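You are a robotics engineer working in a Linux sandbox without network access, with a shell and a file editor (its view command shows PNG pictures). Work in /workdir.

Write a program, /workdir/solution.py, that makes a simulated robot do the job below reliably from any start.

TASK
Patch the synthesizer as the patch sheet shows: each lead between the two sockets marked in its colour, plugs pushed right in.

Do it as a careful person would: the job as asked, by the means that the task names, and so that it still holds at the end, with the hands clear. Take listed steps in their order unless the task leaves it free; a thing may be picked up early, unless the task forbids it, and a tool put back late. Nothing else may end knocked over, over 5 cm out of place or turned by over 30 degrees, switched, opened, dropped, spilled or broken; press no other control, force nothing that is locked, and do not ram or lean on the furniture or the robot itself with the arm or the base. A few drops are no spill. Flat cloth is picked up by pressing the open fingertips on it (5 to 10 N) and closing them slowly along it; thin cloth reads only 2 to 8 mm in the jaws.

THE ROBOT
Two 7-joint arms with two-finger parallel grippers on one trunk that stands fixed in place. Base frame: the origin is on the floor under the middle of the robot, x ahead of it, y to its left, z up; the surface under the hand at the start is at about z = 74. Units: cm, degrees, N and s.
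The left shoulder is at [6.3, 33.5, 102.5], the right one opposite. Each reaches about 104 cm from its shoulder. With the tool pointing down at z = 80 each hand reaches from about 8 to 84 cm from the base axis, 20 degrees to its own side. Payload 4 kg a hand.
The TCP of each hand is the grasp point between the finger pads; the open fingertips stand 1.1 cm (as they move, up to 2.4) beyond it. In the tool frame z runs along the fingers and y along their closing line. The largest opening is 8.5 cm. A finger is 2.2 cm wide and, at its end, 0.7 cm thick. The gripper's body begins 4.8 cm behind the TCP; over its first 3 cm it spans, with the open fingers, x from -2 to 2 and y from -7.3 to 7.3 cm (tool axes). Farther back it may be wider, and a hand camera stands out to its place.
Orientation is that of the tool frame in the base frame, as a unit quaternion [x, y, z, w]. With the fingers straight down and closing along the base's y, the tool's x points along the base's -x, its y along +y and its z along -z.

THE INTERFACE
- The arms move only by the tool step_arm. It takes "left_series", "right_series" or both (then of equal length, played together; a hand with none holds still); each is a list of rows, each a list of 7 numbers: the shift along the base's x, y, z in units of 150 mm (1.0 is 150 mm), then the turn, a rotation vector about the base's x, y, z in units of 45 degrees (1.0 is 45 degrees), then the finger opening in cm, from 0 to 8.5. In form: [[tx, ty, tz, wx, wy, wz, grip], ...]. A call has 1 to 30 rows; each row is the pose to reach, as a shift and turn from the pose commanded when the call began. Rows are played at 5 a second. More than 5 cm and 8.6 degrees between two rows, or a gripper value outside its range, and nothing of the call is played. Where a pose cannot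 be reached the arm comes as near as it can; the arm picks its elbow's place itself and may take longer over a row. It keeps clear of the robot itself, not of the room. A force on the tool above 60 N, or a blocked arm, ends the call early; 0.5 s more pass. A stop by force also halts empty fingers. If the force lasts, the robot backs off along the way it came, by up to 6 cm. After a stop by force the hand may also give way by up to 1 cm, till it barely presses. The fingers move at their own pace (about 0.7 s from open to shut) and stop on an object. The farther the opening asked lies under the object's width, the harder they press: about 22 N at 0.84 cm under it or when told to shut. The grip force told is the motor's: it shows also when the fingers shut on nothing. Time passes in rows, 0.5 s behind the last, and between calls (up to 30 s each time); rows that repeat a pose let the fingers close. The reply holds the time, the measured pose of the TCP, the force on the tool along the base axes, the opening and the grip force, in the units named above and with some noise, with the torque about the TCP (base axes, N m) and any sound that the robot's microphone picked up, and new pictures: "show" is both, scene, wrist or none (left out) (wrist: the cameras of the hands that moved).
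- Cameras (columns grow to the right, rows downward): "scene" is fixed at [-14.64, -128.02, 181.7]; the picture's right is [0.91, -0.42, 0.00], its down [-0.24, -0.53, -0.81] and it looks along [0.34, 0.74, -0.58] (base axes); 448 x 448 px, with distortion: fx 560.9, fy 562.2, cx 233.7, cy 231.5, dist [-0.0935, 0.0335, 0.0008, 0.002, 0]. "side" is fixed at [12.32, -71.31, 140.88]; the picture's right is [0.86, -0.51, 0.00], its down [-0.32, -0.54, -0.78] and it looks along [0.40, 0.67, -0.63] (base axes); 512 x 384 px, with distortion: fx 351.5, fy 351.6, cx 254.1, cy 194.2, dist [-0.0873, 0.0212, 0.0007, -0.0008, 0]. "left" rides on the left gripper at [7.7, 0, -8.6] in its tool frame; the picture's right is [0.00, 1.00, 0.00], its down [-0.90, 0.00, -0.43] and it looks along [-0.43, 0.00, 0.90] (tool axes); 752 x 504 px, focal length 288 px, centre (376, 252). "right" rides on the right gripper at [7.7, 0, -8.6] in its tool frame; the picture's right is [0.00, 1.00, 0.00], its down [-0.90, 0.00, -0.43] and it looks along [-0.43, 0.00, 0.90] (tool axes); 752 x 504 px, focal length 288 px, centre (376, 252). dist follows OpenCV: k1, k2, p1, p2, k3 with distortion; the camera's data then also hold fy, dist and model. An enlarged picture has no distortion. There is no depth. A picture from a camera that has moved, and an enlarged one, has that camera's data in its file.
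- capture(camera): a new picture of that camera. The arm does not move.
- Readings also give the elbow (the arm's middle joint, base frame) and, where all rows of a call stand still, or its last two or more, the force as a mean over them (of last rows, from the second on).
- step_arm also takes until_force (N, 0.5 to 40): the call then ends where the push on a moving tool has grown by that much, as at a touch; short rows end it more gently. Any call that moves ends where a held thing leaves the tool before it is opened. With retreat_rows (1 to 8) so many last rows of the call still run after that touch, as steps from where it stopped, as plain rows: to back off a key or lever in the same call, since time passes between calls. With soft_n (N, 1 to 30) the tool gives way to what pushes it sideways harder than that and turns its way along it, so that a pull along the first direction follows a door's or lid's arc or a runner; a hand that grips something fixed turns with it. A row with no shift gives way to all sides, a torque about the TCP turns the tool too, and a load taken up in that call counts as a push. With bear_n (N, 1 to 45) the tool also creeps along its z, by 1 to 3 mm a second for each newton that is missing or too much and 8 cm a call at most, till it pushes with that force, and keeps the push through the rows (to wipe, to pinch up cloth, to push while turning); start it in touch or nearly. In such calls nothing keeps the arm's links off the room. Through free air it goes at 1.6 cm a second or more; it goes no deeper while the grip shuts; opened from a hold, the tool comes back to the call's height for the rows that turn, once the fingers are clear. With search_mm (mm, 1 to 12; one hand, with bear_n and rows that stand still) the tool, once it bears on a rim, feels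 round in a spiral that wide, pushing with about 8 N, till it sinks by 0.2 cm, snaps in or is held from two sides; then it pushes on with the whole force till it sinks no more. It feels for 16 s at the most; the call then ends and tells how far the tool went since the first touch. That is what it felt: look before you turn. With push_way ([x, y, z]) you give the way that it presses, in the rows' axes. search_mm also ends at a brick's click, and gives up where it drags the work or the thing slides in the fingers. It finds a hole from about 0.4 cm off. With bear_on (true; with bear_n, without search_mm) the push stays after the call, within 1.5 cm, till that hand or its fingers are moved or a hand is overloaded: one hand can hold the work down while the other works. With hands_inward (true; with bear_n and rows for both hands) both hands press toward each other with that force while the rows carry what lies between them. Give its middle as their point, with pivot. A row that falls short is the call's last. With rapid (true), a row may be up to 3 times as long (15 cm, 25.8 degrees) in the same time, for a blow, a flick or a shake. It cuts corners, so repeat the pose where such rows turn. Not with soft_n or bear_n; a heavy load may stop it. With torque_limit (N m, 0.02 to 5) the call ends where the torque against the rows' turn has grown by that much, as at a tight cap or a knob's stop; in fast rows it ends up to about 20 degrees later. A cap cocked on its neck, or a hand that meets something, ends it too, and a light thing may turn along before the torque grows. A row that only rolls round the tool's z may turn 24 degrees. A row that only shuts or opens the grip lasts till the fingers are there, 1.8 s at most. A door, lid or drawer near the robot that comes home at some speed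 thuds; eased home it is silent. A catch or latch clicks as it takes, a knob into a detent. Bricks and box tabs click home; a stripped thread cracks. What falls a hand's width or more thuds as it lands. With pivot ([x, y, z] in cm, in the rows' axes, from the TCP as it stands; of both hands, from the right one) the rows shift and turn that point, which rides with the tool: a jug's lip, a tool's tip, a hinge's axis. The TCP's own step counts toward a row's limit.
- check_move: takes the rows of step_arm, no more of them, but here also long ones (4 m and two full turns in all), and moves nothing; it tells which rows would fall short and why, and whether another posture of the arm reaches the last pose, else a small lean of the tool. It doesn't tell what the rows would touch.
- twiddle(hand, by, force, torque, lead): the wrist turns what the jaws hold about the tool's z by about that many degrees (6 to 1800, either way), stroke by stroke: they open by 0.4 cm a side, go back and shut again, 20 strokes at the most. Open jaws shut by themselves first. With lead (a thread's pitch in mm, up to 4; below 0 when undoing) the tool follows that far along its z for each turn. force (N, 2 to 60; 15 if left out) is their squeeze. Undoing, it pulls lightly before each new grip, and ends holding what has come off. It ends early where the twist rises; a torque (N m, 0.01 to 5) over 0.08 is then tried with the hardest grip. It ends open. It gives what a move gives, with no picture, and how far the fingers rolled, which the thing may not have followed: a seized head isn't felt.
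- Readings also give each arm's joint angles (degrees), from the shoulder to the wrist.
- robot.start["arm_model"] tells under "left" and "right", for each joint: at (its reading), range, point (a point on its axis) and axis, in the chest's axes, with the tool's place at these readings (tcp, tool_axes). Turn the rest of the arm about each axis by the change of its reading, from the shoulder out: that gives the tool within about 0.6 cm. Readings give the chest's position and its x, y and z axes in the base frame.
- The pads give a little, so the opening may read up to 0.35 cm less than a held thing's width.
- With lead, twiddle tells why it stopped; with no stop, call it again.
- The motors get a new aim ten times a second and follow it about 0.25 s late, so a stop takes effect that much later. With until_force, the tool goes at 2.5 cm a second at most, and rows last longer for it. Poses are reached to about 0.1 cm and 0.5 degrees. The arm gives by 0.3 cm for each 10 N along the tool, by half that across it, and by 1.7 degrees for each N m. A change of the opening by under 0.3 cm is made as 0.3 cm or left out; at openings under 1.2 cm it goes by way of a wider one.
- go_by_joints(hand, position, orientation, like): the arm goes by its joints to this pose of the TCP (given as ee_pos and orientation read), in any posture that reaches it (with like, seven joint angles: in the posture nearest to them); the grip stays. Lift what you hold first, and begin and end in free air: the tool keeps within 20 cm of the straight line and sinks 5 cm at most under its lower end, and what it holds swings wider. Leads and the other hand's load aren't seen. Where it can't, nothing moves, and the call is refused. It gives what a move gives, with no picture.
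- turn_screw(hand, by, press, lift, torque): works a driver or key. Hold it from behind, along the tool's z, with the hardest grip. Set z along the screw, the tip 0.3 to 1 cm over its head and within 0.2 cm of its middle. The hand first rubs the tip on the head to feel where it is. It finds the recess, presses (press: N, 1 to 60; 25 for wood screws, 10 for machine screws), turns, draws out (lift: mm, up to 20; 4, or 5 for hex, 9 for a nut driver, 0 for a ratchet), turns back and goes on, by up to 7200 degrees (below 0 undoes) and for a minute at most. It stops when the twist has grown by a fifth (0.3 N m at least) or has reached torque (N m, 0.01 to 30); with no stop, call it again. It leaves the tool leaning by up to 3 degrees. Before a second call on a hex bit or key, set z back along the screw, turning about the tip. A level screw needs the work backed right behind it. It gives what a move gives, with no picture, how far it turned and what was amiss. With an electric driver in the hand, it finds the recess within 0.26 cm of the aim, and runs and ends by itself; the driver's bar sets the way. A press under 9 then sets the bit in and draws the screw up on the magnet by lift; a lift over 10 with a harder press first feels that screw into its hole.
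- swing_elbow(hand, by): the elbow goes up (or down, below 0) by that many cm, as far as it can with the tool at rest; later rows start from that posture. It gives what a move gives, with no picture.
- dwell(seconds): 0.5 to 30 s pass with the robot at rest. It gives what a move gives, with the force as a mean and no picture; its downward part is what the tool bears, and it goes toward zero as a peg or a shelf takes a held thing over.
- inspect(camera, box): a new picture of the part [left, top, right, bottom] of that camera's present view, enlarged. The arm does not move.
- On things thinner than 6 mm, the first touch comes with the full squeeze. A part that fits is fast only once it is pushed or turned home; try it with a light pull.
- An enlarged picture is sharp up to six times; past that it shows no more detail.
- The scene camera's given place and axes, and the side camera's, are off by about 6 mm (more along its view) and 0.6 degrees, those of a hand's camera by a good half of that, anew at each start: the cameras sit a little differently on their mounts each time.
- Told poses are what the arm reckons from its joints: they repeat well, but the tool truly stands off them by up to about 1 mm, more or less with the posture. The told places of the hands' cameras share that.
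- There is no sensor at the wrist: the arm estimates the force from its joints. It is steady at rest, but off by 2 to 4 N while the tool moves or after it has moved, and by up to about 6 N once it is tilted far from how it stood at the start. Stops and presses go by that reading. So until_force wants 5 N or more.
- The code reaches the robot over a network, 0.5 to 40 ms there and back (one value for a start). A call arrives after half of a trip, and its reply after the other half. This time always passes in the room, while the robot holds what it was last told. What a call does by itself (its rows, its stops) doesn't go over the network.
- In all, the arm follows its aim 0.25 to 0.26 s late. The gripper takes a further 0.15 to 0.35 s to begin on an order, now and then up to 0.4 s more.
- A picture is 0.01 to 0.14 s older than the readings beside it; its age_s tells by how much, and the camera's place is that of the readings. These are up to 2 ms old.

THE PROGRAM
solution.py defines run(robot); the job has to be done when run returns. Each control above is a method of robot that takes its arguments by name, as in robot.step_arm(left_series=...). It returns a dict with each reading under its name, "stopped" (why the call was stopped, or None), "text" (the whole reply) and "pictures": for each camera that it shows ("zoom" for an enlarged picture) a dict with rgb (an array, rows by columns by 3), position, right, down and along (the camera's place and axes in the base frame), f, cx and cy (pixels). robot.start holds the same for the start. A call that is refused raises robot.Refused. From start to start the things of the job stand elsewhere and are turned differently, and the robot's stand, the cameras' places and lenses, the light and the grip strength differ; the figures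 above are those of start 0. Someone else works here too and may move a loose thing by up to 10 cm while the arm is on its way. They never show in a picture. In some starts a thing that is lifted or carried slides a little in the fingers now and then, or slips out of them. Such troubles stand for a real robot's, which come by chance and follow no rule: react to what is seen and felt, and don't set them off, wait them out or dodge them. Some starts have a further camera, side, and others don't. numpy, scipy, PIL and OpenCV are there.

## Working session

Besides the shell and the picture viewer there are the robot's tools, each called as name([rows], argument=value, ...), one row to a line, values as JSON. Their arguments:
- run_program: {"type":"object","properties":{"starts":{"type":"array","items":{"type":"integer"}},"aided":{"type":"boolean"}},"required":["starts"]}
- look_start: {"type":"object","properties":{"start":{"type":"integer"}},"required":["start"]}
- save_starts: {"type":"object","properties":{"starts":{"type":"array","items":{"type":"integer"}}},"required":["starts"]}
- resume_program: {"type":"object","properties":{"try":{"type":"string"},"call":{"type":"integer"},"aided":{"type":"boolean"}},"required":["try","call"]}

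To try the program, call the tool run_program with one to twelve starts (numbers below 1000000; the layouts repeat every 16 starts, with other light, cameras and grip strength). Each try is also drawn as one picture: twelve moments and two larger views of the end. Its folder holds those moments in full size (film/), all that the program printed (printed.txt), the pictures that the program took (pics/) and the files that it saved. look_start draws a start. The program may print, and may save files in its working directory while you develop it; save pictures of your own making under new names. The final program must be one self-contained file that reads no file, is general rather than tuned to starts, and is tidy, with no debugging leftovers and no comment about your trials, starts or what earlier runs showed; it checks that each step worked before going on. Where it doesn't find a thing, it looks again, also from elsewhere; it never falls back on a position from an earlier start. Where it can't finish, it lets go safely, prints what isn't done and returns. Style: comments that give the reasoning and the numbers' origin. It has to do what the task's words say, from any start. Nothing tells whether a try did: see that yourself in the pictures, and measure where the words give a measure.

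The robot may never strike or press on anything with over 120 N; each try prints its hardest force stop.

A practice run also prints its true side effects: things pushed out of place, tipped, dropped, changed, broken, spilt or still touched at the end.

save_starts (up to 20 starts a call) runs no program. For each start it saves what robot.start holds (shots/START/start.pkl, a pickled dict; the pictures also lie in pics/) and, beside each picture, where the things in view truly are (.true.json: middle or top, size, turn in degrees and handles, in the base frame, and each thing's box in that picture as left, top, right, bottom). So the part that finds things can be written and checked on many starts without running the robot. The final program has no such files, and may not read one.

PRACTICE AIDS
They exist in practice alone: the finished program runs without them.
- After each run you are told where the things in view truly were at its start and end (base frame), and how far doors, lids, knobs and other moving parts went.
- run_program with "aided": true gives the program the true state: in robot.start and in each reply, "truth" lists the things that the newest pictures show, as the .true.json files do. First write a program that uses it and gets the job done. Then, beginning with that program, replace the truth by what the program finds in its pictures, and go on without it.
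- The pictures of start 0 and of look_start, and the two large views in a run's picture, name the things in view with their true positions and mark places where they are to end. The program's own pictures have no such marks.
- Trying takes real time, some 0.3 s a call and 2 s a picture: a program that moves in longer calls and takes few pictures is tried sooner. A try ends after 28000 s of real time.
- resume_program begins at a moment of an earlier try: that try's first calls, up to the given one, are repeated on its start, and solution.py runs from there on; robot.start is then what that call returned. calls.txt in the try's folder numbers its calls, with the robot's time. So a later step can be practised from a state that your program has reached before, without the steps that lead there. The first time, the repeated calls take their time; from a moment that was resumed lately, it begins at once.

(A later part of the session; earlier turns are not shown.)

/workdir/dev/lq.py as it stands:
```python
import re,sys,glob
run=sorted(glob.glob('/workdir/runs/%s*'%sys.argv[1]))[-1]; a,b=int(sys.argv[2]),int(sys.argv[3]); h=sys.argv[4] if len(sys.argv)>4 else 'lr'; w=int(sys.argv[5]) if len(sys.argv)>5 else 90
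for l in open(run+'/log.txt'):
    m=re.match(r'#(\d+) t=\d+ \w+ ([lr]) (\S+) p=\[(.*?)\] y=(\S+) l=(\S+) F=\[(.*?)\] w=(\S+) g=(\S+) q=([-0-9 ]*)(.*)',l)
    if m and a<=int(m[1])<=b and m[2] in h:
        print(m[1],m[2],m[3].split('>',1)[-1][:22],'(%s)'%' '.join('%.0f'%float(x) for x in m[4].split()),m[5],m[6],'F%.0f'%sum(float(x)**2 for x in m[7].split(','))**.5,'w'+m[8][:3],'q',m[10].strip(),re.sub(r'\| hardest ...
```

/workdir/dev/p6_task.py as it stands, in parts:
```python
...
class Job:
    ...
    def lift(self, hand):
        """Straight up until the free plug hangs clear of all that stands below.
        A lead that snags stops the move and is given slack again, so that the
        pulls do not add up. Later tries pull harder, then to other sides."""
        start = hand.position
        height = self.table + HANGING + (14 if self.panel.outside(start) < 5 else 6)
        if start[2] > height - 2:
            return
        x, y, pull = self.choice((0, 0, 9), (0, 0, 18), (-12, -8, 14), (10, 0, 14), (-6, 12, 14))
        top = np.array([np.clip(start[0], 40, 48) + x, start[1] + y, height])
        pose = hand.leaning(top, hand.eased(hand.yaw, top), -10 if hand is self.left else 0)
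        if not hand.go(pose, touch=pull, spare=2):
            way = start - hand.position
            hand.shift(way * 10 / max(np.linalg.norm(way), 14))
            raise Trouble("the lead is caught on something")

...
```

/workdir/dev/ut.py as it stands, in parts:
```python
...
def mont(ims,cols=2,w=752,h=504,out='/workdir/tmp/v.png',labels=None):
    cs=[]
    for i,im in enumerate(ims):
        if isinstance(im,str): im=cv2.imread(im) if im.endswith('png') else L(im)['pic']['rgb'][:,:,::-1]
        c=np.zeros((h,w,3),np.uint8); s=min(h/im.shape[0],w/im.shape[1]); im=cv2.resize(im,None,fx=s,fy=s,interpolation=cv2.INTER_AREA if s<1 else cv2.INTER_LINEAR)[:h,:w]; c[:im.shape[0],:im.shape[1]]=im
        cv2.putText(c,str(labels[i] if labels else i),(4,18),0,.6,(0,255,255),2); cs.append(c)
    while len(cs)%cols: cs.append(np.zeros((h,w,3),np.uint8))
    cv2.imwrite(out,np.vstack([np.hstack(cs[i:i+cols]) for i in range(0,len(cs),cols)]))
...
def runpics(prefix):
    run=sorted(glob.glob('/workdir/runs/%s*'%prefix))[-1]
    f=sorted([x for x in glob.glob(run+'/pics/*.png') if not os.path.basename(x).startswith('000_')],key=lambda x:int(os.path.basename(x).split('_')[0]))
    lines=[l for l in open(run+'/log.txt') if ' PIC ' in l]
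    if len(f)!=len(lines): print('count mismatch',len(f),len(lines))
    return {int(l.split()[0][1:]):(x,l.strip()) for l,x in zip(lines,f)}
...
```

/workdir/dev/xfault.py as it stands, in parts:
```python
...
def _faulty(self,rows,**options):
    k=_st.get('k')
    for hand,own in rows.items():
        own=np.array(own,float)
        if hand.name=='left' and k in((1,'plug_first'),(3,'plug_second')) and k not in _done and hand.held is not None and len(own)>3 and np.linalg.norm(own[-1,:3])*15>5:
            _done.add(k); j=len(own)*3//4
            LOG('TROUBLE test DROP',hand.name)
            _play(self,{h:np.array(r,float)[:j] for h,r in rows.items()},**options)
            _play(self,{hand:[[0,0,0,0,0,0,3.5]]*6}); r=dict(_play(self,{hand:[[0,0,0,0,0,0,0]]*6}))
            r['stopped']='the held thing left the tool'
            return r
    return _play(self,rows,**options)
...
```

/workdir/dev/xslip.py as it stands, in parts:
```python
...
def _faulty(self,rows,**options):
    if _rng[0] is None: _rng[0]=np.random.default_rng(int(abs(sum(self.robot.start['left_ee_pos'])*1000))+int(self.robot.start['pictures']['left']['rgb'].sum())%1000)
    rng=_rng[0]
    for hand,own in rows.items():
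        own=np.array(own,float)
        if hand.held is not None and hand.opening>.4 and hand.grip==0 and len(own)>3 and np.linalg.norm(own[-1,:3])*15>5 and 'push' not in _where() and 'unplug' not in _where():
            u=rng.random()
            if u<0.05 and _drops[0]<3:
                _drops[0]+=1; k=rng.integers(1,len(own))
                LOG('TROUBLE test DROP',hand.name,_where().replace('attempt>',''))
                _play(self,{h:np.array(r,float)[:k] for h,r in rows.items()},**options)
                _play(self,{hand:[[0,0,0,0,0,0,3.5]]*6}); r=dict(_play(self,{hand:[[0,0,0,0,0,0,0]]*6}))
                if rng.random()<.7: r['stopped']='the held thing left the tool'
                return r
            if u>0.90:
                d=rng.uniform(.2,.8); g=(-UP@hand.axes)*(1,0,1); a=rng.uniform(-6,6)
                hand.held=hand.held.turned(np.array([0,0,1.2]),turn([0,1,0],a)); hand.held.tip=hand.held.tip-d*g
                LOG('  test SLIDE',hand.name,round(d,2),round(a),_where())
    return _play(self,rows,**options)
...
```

```bash
cd /workdir/dev; python3 tl.py 050 | sed 's/pick ho1 catch P1 /= /g; s/test DROP/DROP/g; s/a move was stopped: held thing left tool/gone/g; s/pin did not find socket/nofind/g; s/lead is caught on something/caught/g' | cut -c1-1200
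```

```text
/050_start19 survey 
  YELLOW: = p ho2 P2 [#114 test OFFSET] s [#120 nofind] give_back ho2 turned17 P2 p 
  GREEN: = [#208 DROP left] {#210 thud} [#211 gone] ho1 catch askew24@68 askew25@-42 P1 frontNone s p p p [#271 plug did not snap in] release_first ho1 turned10 catch askew110@-9 [#304 free plug was not seen hanging] catch askew108@-9 [#320 free plug was not seen hanging] catch askew108@-8 askew72@88 askew87@5 [#346 free plug hangs askew] start_afresh pick ho1 turned18 catch [#393 free plug was not seen hanging] catch askew78@141 askew77@-163 [#408 free plug hangs askew] catch [#419 free plug was not seen hanging] start_afresh pick ho1 catch [#469 free plug was not seen hanging] catch [#479 free plug was not seen hanging] catch [#489 free plug was not seen hanging] start_afresh pick ho1 catch askew110@-68 [#532 free plug hangs askew] start_afresh 
  RED: = s p ho2 P2 [#619 test OFFSET] s [#625 nofind] give_back ho2 P2 p 
  BLUE: = [#708 test OFFSET] s [#714 nofind] release_first ho1 catch askew26@107 askew26@0 P1 p ho2 P2 [#783 DROP left] {#785 thud} [#786 gone] unplug {#796 pop} catch [#800 caught] UNHOOK0 UNHOOK180 catch [#813 a move was stopped: stopped in row 4 (left h] catch [#817 caught] start_afresh {#821 pop | stopped in row} [#822 caught] catch [#827 caught] catch [#831 caught] catch [#835 caught] start_afresh [#840 caught] catch {#844 pop} [#850 free plug was not seen hanging] catch [#858 a move was stopped: stopped in row 1 (left h] catch askew25@130 askew24@131 [#876 a move was stopped: stopped in row 5 (left h] start_afresh [#884 a move was stopped: stopped in row 14 (left ] catch [#888 a move was stopped: stopped in row 10 (left ] start_afresh [#894 a move was stopped: stopped in row 6 (left h] start_afresh [#895 a move was stopped: stopped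 in row 2 (left h] start_afresh [#898 a move was stopped: stopped in row 2 (left h] start_afresh 
  PURPLE: = moved7.1 s p ho2 P2 [#979 test OFFSET] s p inspect g2 g2 g2 g2 g2 g2 
  GREEN: pick ho1 catch [#1053 free plug was not seen hanging] catch [#1063 free plug was not seen hanging] catch [#1073 free plug was not seen hanging] start_afresh pick ho1 catch askew52@-162 [#1121 free plug was not seen hanging] catch askew52@-150 [#1137 free plug was not seen hanging] catch askew51@-163 [#1153 free plug was not seen hanging] start_afresh pick ho1 catch askew55@176 [#1203 free plug was not seen hanging] catch askew57@165 askew52@-151 P1 front2.72 s p ho2 turned18 P2 p 
  RED: pick ho1 catch askew22@60 askew22@-51 P1 p ho2 P2 p 
  BLUE: pick ho1 catch askew32@123 askew30@-168 [#1403 fingers missed pin] start_afresh inspect g2 ok inspect g1 ok
/050_start20 survey 
  YELLOW: = p ho2 P2 [#113 test OFFSET] s p 
  GREEN: = [#164 DROP left] [#167 gone] ho1 catch askew27@70 askew27@-43 P1 frontNone p p ho2 P2 p 
  RED: = s p ho2 P2 [#319 test OFFSET] s [#325 nofind] give_back ho2 P2 p 
  BLUE: = [#406 test OFFSET] s [#412 nofind] release_first ho1 catch askew27@84 askew26@-24 P1 frontNone p p p [#477 plug did not snap in] release_first ho1 turned11 catch askew45@179 askew42@-176 P1 p ho2 [#538 plug was not seen in right hand] ho2 [#545 plug was not seen in right hand] ho2 [#552 plug was not seen in right hand] start_afresh {#555 thud} unplug {#566 pop} catch askew45@175 [#580 free plug was not seen hanging] catch askew39@-168 [#596 free plug was not seen hanging] catch askew39@-167 [#612 free plug was not seen hanging] start_afresh pick [#638 no loose plug was found] pick [#652 no loose plug was found] pick [#666 no loose plug was found] start_afresh [#680 no loose cable was found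] pick [#694 no loose plug was found] 
  PURPLE: pick ho1 {#714 thud, thud} catch P1 p ho2 P2 [#767 test OFFSET] s p inspect g2 ok 
  BLUE: pick [#798 plug was not seen again from close by] pick [#818 plug was not seen again from close by] pick [#837 plug was not seen again from close by] start_afresh [#855 no loose cable was found] pick [#871 plug was not seen again from close by] pick [#885 plug was not seen again from close by] pick [#901 plug was not seen again from close by] start_afresh [#919 no loose cable was found] pick ho1 [#937 caught] ho1 [#941 caught] ho1 [#945 caught] start_afresh [#949 caught] ho1 [#953 caught] ho1 [#957 caught] ho1 [#961 caught] start_afresh [#965 caught] start_afresh [#969 caught] start_afresh [#971 caught] start_afresh [#973 caught] start_afresh [#975 caught] let_go inspect {#978 pop, pop} [#978 a hand fell short of its pose] pick [#987 plug was not seen again from close by] pick [#998 plug was not seen again from close by] pick [#1009 plug was not seen again from close by] start_afresh pick [#1034 plug was not seen again from close by] inspect moved20.6 g8 g8 g6 g6 g6 g6
/050_start21 survey 
  YELLOW: = p ho2 P2 [#111 test OFFSET] s [#117 nofind] give_back ho2 turned11 P2 p 
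  GREEN: = [#196 DROP left] {#198 thud} [#199 gone] ho1 catch askew28@81 askew28@-31 P1 frontNone p ho2 turned11 P2 p 
  RED: = p ho2 P2 [#346 test OFFSET] s [#352 nofind] give_back ho2 P2 s p 
  BLUE: = [#437 test OFFSET] s [#443 nofind] release_first ho1 catch askew27@84 askew26@-26 P1 frontNone p p ho2 turned13 P2 [#516 DROP left] [#519 gone] unplug {#529 pop} [#530 a move was stopped: stopped in row 4 (left h] catch askew49@10 [#548 free plug was not seen hanging] catch askew44@-11 askew44@-94 [#571 plug has slipped out of fingers] ho1 [#582 plug was not seen in right hand] ho1 [#590 plug was not seen in right hand] ho1 [#598 plug was not seen in right hand] start_afresh pick [#615 plug was not seen again from close by] pick [#626 plug was not seen again from close by] pick [#637 plug was not seen again from close by] start_afresh pick [#665 fingers came down on something] 
  PURPLE: = p ho2 P2 [#741 test OFFSET] s [#747 nofind] give_back ho2 turned14 P2 frontNone p inspect g4 g1 ok 
  BLUE: pick ho1 [#821 plug was not seen in right hand] ho1 [#829 plug was not seen in right hand] ho1 [#837 plug was not seen in right hand] start_afresh pick ho1 [#865 plug was not seen in right hand] ho1 [#869 caught] ho1 [#877 plug was not seen in right hand] start_afresh pick ho1 [#904 plug was not seen in right hand] ho1 [#912 plug was not seen in right hand] ho1 [#920 plug was not seen in right hand] start_afresh pick ho1 [#947 plug was not seen in right hand] ho1 catch [#969 free plug was not seen hanging] catch askew37@162 askew37@-141 P1 front2.50 s [#1001 nofind] start_afresh {#1010 thud, thud | stopped} [#1010 a move was stopped: stopped in row 7 (right ] start_afresh [#1012 plug has slipped out of fingers] start_afresh [#1013 plug has slipped out of fingers] start_afresh [#1014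 plug has slipped out of fingers] let_go inspect ok pick [#1041 fingers came down on something] pick [#1057 a move was stopped: stopped in row 13 (left ] pick [#1075 fingers came down on something] start_afresh pick ho1 catch askew50@57 askew51@-53 P1 front2.18 s [#1169 nofind] release_first ho1 turned10 catch askew34@-75 P1 p ho2 P2 p inspect g2 ok
/050_start22 survey 
  YELLOW: = s p ho2 P2 [#110 test OFFSET] s [#116 nofind] give_back ho2 P2 p 
  GREEN: = [#194 DROP left] {#196 thud} [#197 gone] ho1 catch askew27@77 askew27@-36 P1 frontNone p p p [#258 plug did not snap in] release_first ho1 turned13 catch askew104@-9 [#291 free plug was not seen hanging] catch askew107@-4 [#307 free plug was not seen hanging] catch askew111@2 [#323 free plug was not seen hanging] start_afresh pick ho1 catch [#371 free plug was not seen hanging] catch [#381 free plug was not seen hanging] catch [#391 free plug was not seen hanging] start_afresh pick ho1 catch [#434 free plug was not seen hanging] catch [#444 free plug was not seen hanging] catch [#454 free plug was not seen hanging] start_afresh pick ho1 [#487 plug was not seen in right hand] start_afresh 
  RED: = p ho2 P2 [#569 test OFFSET] s [#575 nofind] give_back ho2 turned18 P2 p 
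  BLUE: = [#657 test OFFSET] s [#663 nofind] release_first ho1 catch askew27@85 askew26@-24 P1 frontNone s p p p [#730 plug did not snap in] UNHOOK0 UNHOOK180 UNHOOK90 release_first ho1 turned13 catch askew106@-3 [#775 free plug was not seen hanging] catch askew103@-11 askew71@103 [#800 free plug was not seen hanging] catch askew110@3 [#816 free plug was not seen hanging] start_afresh pick ho1 catch [#867 free plug was not seen hanging] catch [#877 free plug was not seen hanging] catch [#887 free plug was not seen hanging] start_afresh pick ho1 catch [#930 free plug was not seen hanging] catch askew71@93 askew69@-127 [#952 free plug was not seen hanging] catch [#963 free plug was not seen hanging] start_afresh pick ho1 catch [#1006 free plug was not seen hanging] start_afresh 
  PURPLE: = moved4.8 p ho2 P2 [#1092 test OFFSET] s [#1098 nofind] give_back ho2 turned11 P2 p inspect g3 g1 g1 g1 g1 g1 press_again p 
  GREEN: pick ho1 catch [#1204 free plug was not seen hanging] catch askew108@-30 [#1219 free plug was not seen hanging] catch askew69@175 [#1235 free plug was not seen hanging] start_afresh [#1247 a hand fell short of its pose] pick ho1 [#1272 plug was not seen in right hand] ho1 catch [#1293 free plug was not seen hanging] catch [#1303 free plug was not seen hanging] catch [#1313 free plug was not seen hanging] start_afresh [#1325 a hand fell short of its pose] pick ho1 turned9 catch [#1364 free plug was not seen hanging] catch [#1374 free plug was not seen hanging] catch askew70@-134 [#1389 free plug was not seen hanging] start_afresh pick ho1 catch [#1432 free plug was not seen hanging] start_afresh [#1444 a hand fell short of its pose] inspect ok inspect g1 ok
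/050_start26 survey 
  YELLOW: = p ho2 P2 [#113 test OFFSET] s [#119 nofind] give_back ho2 turned25 P2 p 
  GREEN: = [#199 DROP left] {#201 thud} [#202 gone] ho1 catch askew28@78 askew27@-36 P1 frontNone s [#248 nofind] release_first ho1 catch askew42@172 [#282 free plug was not seen hanging] catch [#293 free plug was not seen hanging] catch [#304 free plug was not seen hanging] start_afresh pick ho1 catch [#350 free plug was not seen hanging] catch [#360 free plug was not seen hanging] catch [#370 free plug was not seen hanging] start_afresh pick [#397 fingers did not shut on plug] pick ho1 catch askew49@172 [#438 free plug was not seen hanging] catch askew48@175 askew48@-130 P1 p ho2 turned11 P2 p 
  RED: = p ho2 P2 [#577 test OFFSET] s [#583 nofind] give_back ho2 turned15 P2 p 
  BLUE: = [#665 test OFFSET] s [#671 nofind] release_first ho1 catch askew25@82 askew25@-27 P1 frontNone s p p ho2 turned10 P2 [#744 DROP left] [#747 gone] unplug {#758 pop} catch [#762 caught] catch [#768 a move was stopped: stopped in row 1 (left h] catch [#772 caught] start_afresh [#776 a move was stopped: stopped in row 2 (left h] catch [#781 caught] catch [#785 caught] catch [#789 caught] start_afresh [#794 caught] catch askew46@78 [#812 free plug was not seen hanging] catch askew45@83 [#833 free plug was not seen hanging] catch askew46@82 askew47@-33 P1 moved2.4 front3.98 s p [#878 plug did not snap in] ho1 turned27 catch askew61@-145 [#907 free plug was not seen hanging] start_afresh 
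  PURPLE: = p ho2 P2 [#995 test OFFSET] s [#1001 nofind] give_back ho2 turned9 P2 s p inspect ok 
  BLUE: pick ho1 catch askew54@-53 [#1083 free plug was not seen hanging] catch askew54@-52 [#1099 free plug was not seen hanging] catch askew54@-53 [#1117 free plug was not seen hanging] start_afresh pick [#1137 plug was not seen again from close by] pick [#1159 fingers did not shut on plug] pick ho1 catch askew55@-126 [#1199 free plug was not seen hanging] catch askew55@-127 [#1215 free plug was not seen hanging] catch askew54@-127 [#1232 free plug was not seen hanging] start_afresh pick [#1253 plug was not seen again from close by] start_afresh pick ho1 catch askew52@177 askew53@-131 P1 [#1320 pin did not touch panel where it should] UNHOOK0 P1 [#1332 way down to socket is blocked] P1 s [#1348 nofind] [#1352 a move was stopped: stopped in row 2 (left h] start_afresh start_afresh inspect g1 ok inspect g3 ok
s/050_start8 survey 
  YELLOW: = p ho2 P2 [#112 test OFFSET] s [#118 nofind] give_back ho2 P2 p 
  GREEN: pick ho1 [#171 caught] ho1 turned61 [#183 plug has turned too far in fingers] ho1 catch P1 [#209 DROP left] {#211 thud} [#212 gone] ho1 catch askew27@69 askew28@-45 P1 front2.36 s p ho2 turned16 P2 s p 
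  RED: = p ho2 P2 [#366 test OFFSET] s [#372 nofind] give_back ho2 P2 p 
  BLUE: = [#453 test OFFSET] s [#459 nofind] release_first ho1 catch askew28@83 askew28@-28 P1 frontNone p ho2 turned11 P2 [#526 DROP left] {#528 thud} [#529 gone] unplug {#540 pop} catch [#544 caught] catch askew43@102 askew42@-9 P1 front0.58 [#575 pin did not touch panel where it should] P1 front2.18 [#588 pin did not touch panel where it should] start_afresh ho1 turned13 catch askew64@137 [#621 free plug was not seen hanging] catch askew122@-35 askew54@81 askew112@-1 [#646 free plug hangs askew] start_afresh pick ho1 [#679 plug was not seen in right hand] ho1 catch [#700 free plug was not seen hanging] catch [#710 free plug was not seen hanging] catch [#720 free plug was not seen hanging] start_afresh pick ho1 catch askew49@-149 [#768 free plug was not seen hanging] start_afresh 
  PURPLE: = p ho2 P2 [#853 test OFFSET] s [#859 nofind] give_back ho2 turned16 P2 s p inspect g1 ok 
  BLUE: pick ho1 catch askew44@-175 askew42@-145 P1 p ho2 turned15 P2 p inspect g1 ok
```

```bash
cd /workdir/dev; cat zz.py; awk '/^#2(4[0-9]|5[0-9]|6[0-9]|7[0-2]) /{p=1} /^#273 /{p=0} p' ../runs/050_start19/log.txt | cut -c1-170 | sed 's/ q=.*//; s/attempt>//; s/_attempt>//; s/>_faulty//' | head -60
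```

```text
import sys
from ut import *
P=runpics(sys.argv[1]); sel=sys.argv[2]
if ':' in sel:
    a,b=[int(x) for x in sel.split(':')]; ks=[k for k in P if a<=k<=b]
else: ks=[int(k) for k in sel.split(',')]
cols=int(sys.argv[3]) if len(sys.argv)>3 else 4; w=int(sys.argv[4]) if len(sys.argv)>4 else 340
mont([P[k][0] for k in ks],cols,w,int(w*.77),labels=[str(k)+' '+P[k][1].split('>')[-2].split()[-1] if '>' in P[k][1] else k for k in ks])
#240 PIC right catch>sight_hanging>look_closely
  hanging [-0.36 -0.76 -1.25] 25 -42 0.922509225092251
#241 t=552 step_ r glide p=[40.44 -7.38 88.15] y=90 l=72 F=[-3.0, -4.4, -0.7] w=4.61 g=0.1
#242 t=554 step_ r glide p=[40.48 -2.56 86.79] y=90 l=72 F=[-2.8, -5.5, -1.4] w=4.61 g=0.1
#243 t=556 step_ r take_pin>set_grip>rest p=[40.45 -2.57 86.78] y=90 l=72 F=[-2.8, -5.6, -1.2] w=0.6 g=28.8
#244 t=560 step_ l carry>glide p=[ 38.31  -1.76 112.29] y=118 l=-15 F=[-0.1, -0.7, 2.7] w=1.39 g=31.4
#245 t=563 step_ l carry>glide p=[ 40.22   0.   106.14] y=-180 l=-5 F=[0.3, -0.2, 2.2] w=1.39 g=31.2
STEP green plug_first
#246 t=566 step_ l carry>glide p=[ 35.57  28.02 106.14] y=-180 l=-5 F=[-1.2, -1.2, 1.0] w=1.39 g=31.0
#247 PIC left plug_first>follow_panel>look
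  panel 0.04945061016263973
#248 PIC left plug_first>check_grip>look_closely
  front None
#249 t=575 step_ l plug_first>glide p=[35.99 27.79 88.66] y=170 l=20 F=[-0.9, -0.2, 2.4] w=1.39 g=31.4
#250 PIC left plug_first>insert>_off>sight_socket>look_closely
  ring [ 0.02 -0.04  0.  ]
#251 t=577 step_ l glide p=[35.48 29.44 86.83] y=170 l=20 F=[0.2, -1.5, 2.7] w=1.39 g=30.7
#252 t=580 step_ l glide p=[35.42 29.44 85.74] y=170 l=20 F=[-0.5, -1.1, 2.0] w=1.39 g=31.7
  touch [-0.1   0.02 -0.11] [1.88 0.   6.19]
#253 t=580 step_ l glide p=[35.39 29.42 86.54] y=170 l=20 F=[-1.5, 0.2, 1.2] w=1.39 g=31.2
#254 t=582 step_ l glide p=[36.16 27.88 86.32] y=170 l=20 F=[0.0, -0.3, 1.3] w=1.39 g=30.9
#255 t=584 step_ l glide p=[36.21 27.87 85.72] y=170 l=20 F=[-0.1, -1.0, 1.5] w=1.39 g=30.4
  depth 0.021055316914242894
#256 t=588 step_ l plug_first>insert>rest p=[36.01 27.79 84.31] y=170 l=21 F=[-1.2, 0.8, 0.1] w=1.39 g=30.9
  searched 1.4234191838658177 [-0.19 -0.   -1.42]
#257 t=592 step_ l glide p=[36.02 27.77 82.98] y=170 l=21 F=[-5.0, -0.3, 25.2] w=1.39 g=30.6
  pushed 2.752269452959297
#258 t=594 step_ l push_home>set_grip>rest p=[35.97 27.81 83.07] y=170 l=21 F=[-1.2, 0.7, 0.8] w=2.45 g=0.1
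#259 t=595 step_ l glide p=[36.09 27.85 83.09] y=170 l=20 F=[-0.3, 0.5, 0.4] w=2.45 g=0.1
  short left [ 36.1  27.8  84.2 170.1  20.3] [-0.   0.  -1.2 -0.1  0.2]
#260 t=596 step_ l glide p=[36.17 27.75 84.3 ] y=170 l=20 F=[-1.6, 0.3, 1.0] w=2.45 g=0.1
#261 t=598 step_ l push_home>set_grip>rest p=[36.17 27.75 84.29] y=170 l=20 F=[-1.6, -0.4, 1.2] w=1.39 g=31.0
#262 t=602 step_ l glide p=[36.27 27.71 83.19] y=170 l=20 F=[-2.8, 1.0, 34.8] w=1.37 g=31.3
  pushed 2.551157910597027
#263 t=605 step_ l push_home>set_grip>rest p=[36.26 27.74 83.32] y=170 l=20 F=[-1.6, 0.9, 0.8] w=2.45 g=0.1
#264 t=606 step_ l glide p=[36.01 27.9  82.74] y=170 l=20 F=[-1.5, 0.5, 2.1] w=2.45 g=0.0
  short left [ 36.1  27.8  84.2 170.   20.3] [-0.1  0.1 -1.5  0.  -0. ]
#265 t=607 step_ l glide p=[36.1  27.76 84.33] y=170 l=20 F=[-1.1, 0.1, 1.6] w=2.45 g=0.0
#266 t=609 step_ l push_home>set_grip>rest p=[36.09 27.75 84.32] y=170 l=20 F=[-1.5, 0.0, 1.6] w=1.37 g=30.4
#267 t=612 step_ l glide p=[36.21 27.72 83.23] y=170 l=20 F=[-4.0, -0.9, 35.0] w=1.37 g=30.5
  pushed 2.510217471271062
#268 t=615 step_ l push_home>set_grip>rest p=[36.2  27.73 83.34] y=170 l=20 F=[-0.7, 1.0, 2.0] w=2.45 g=0.0
#269 t=616 step_ l glide p=[36.02 27.93 82.75] y=170 l=20 F=[-0.8, -0.5, 0.3] w=2.45 g=0.1
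  short left [ 36.1  27.8  84.2 169.9  20.3] [-0.1  0.1 -1.5  0.1  0.1]
#270 t=617 step_ l glide p=[36.11 27.83 84.34] y=170 l=20 F=[0.1, 0.6, 1.0] w=2.47 g=0.0
#271 t=620 step_ l push_home>set_grip>rest p=[36.08 27.81 84.34] y=170 l=20 F=[-0.9, 0.8, 1.7] w=1.37 g=31.5
TROUBLE green the plug did not snap in
STEP back_off
#272 t=621 step_ l back_off>rest p=[36.08 27.81 84.34] y=170 l=20 F=[-0.9, 0.8, 1.6] w=1.37 g=30.9
```

```bash
cd /workdir/dev; python3 zz.py 050_start19 228:305 4 330; python3 - <<'EOF'
from PIL import Image
im=Image.open('/workdir/tmp/v.png'); print(im.size)
EOF
```

```text
(1320, 1016)
```

View /workdir/tmp/v.png

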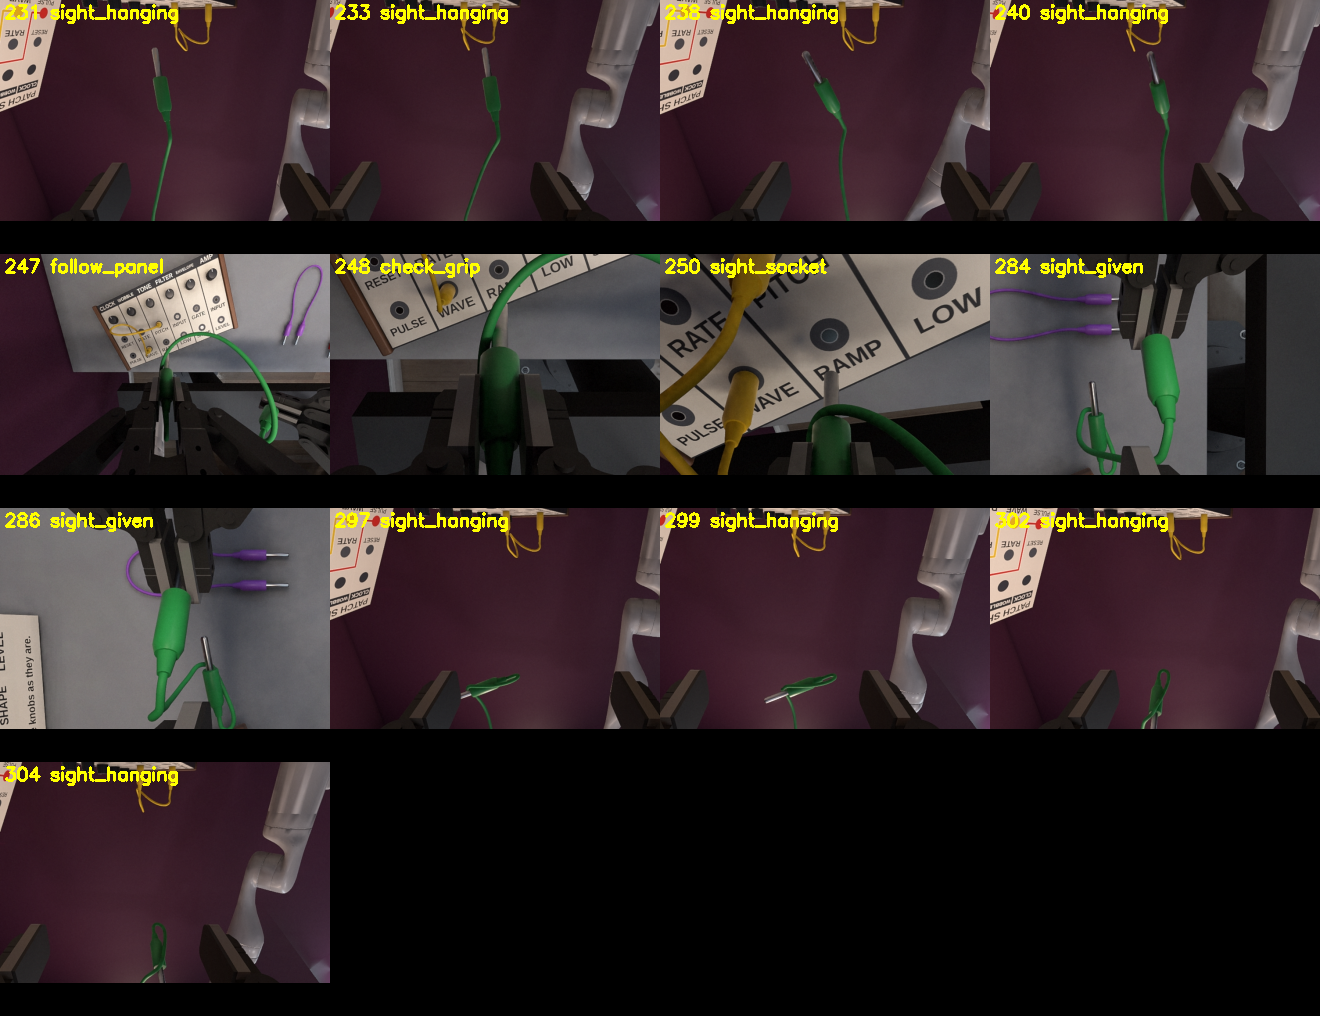

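```bash
cd /workdir/dev; f(){ echo "== $1"; python3 lq.py $1 $2 $3 l 70 | sed 's/ q [-0-9 ]*/ /; s/_faulty//' | cut -c1-130; }; f 050_start19 783 818; f 050_start26 756 773; f 050_start8 538 550; f 050_start21 527 534
```

```text
== 050_start19
784 l  (44 15 100) 97 -5 F2 w1.3 
785 l  (44 15 101) 97 -5 F3 w3.5 heard: thud
786 l  (44 15 101) 97 -5 F3 w0.0 
787 l back_off>rest> (44 15 101) 97 -5 F2 w0.0 
788 l set_grip>rest> (44 15 101) 97 -5 F3 w2.4 
790 l  (38 23 103) -170 0 F2 w3.0 
792 l  (40 24 89) -170 20 F2 w3.0 
793 l glide>mind_elbow (40 24 89) -170 20 F3 w3.0 left hand out of reach, approached as far as the arm can: row 1
794 l  (38 23 83) -170 20 F2 w3.0 
795 l set_grip>rest> (38 23 83) -170 20 F2 w1.3 
796 l  (38 23 85) -170 20 F4 w1.3 heard: pop
797 l  (38 23 87) -170 20 F2 w1.3 
799 l  (38 23 92) -170 15 F4 w1.3 stopped in row 5 (left hand): force
800 l  (38 23 89) -170 16 F3 w1.3 
801 l back_off>rest> (38 23 89) -170 16 F2 w1.3 
803 l  (39 23 93) -170 15 F5 w1.3 stopped in row 3 (left hand): force
804 l  (39 23 89) -170 16 F2 w1.3 
805 l  (38 23 89) -170 16 F2 w1.3 
806 l  (36 23 88) -170 15 F3 w1.3 stopped in row 10 (left hand): force
807 l  (37 23 91) -171 15 F5 w1.3 stopped in row 2 (left hand): force
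808 l  (36 23 89) -171 15 F6 w1.3 
809 l  (38 23 89) -170 16 F2 w1.3 
810 l  (43 24 89) -170 16 F4 w1.3 
811 l  (44 24 93) -170 16 F2 w1.3 
812 l  (44 24 92) -170 16 F2 w1.3 
813 l  (44 24 94) -171 14 F8 w1.3 stopped in row 4 (left hand): the held thing left the tool
814 l back_off>rest> (44 24 94) -171 14 F8 w1.3 
816 l  (43 23 96) -171 13 F4 w1.3 stopped in row 4 (left hand): force
817 l  (44 24 95) -171 13 F2 w1.3 
818 l back_off>rest> (44 24 95) -171 13 F2 w1.3 
== 050_start26
756 l  (37 29 83) -170 20 F3 w2.9 
757 l set_grip>rest> (37 29 83) -170 20 F4 w1.4 
758 l  (37 29 85) -170 20 F3 w1.4 heard: pop
759 l  (37 29 87) -170 20 F2 w1.4 
761 l  (38 28 93) -170 14 F4 w1.4 stopped in row 6 (left hand): force
762 l  (37 29 89) -170 14 F2 w1.4 
763 l back_off>rest> (37 29 89) -170 14 F2 w1.4 
765 l  (39 29 94) -170 14 F5 w1.4 
766 l  (39 29 92) -170 14 F2 w1.4 
767 l  (39 28 95) -170 12 F5 w1.4 stopped in row 4 (left hand): force
768 l  (39 29 93) -170 12 F2 w1.4 stopped in row 1 (left hand): the held thing left the tool
769 l back_off>rest> (39 29 93) -170 12 F2 w1.4 
771 l  (38 28 95) -171 10 F7 w1.4 stopped in row 4 (left hand): force
772 l  (38 29 94) -171 10 F3 w1.4 
773 l back_off>rest> (38 29 94) -171 10 F9 w1.4 
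== 050_start8
538 l  (36 20 83) -170 20 F4 w3.0 
539 l set_grip>rest> (36 20 83) -170 20 F6 w1.4 
540 l  (36 20 85) -170 20 F3 w1.4 heard: pop
541 l  (36 20 87) -170 20 F3 w1.4 
543 l  (36 20 92) -170 15 F5 w1.4 stopped in row 5 (left hand): force
544 l  (36 20 89) -170 16 F1 w1.4 
545 l back_off>rest> (36 20 89) -170 15 F2 w1.4 
547 l  (37 21 94) -170 15 F1 w1.3 
548 l  (37 21 92) -170 15 F1 w1.3 
549 l  (40 21 123) -170 -10 F1 w1.3 
550 l  (43 -5 119) 160 -25 F2 w1.3 
== 050_start21
527 l  (34 28 83) -170 20 F1 w3.0 
528 l set_grip>rest> (34 29 83) -170 20 F4 w1.4 
529 l  (34 29 85) -170 20 F1 w1.3 heard: pop
530 l  (34 28 86) -170 20 F1 w1.4 stopped in row 4 (left hand): the held thing left the tool
531 l back_off>rest> (34 28 86) -170 20 F1 w1.4 
533 l  (35 29 91) -170 20 F1 w1.4 
534 l  (35 29 92) -170 21 F1 w1.4 
```

```bash
cd /workdir/dev; python3 - <<'EOF'
from ut import *
ims=[];labs=[]
for run,a,b in (('050_start19',786,796),('050_start26',747,758),('050_start8',529,540),('050_start21',519,529)):
    P=runpics(run)
    for k in P:
        if a<=k<=b and 'follow' in P[k][1]: ims.append(P[k][0]); labs.append(run[4:]+' %d'%k)
mont(ims,2,660,440,labels=labs)
EOF
```

```text
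(no output)
```

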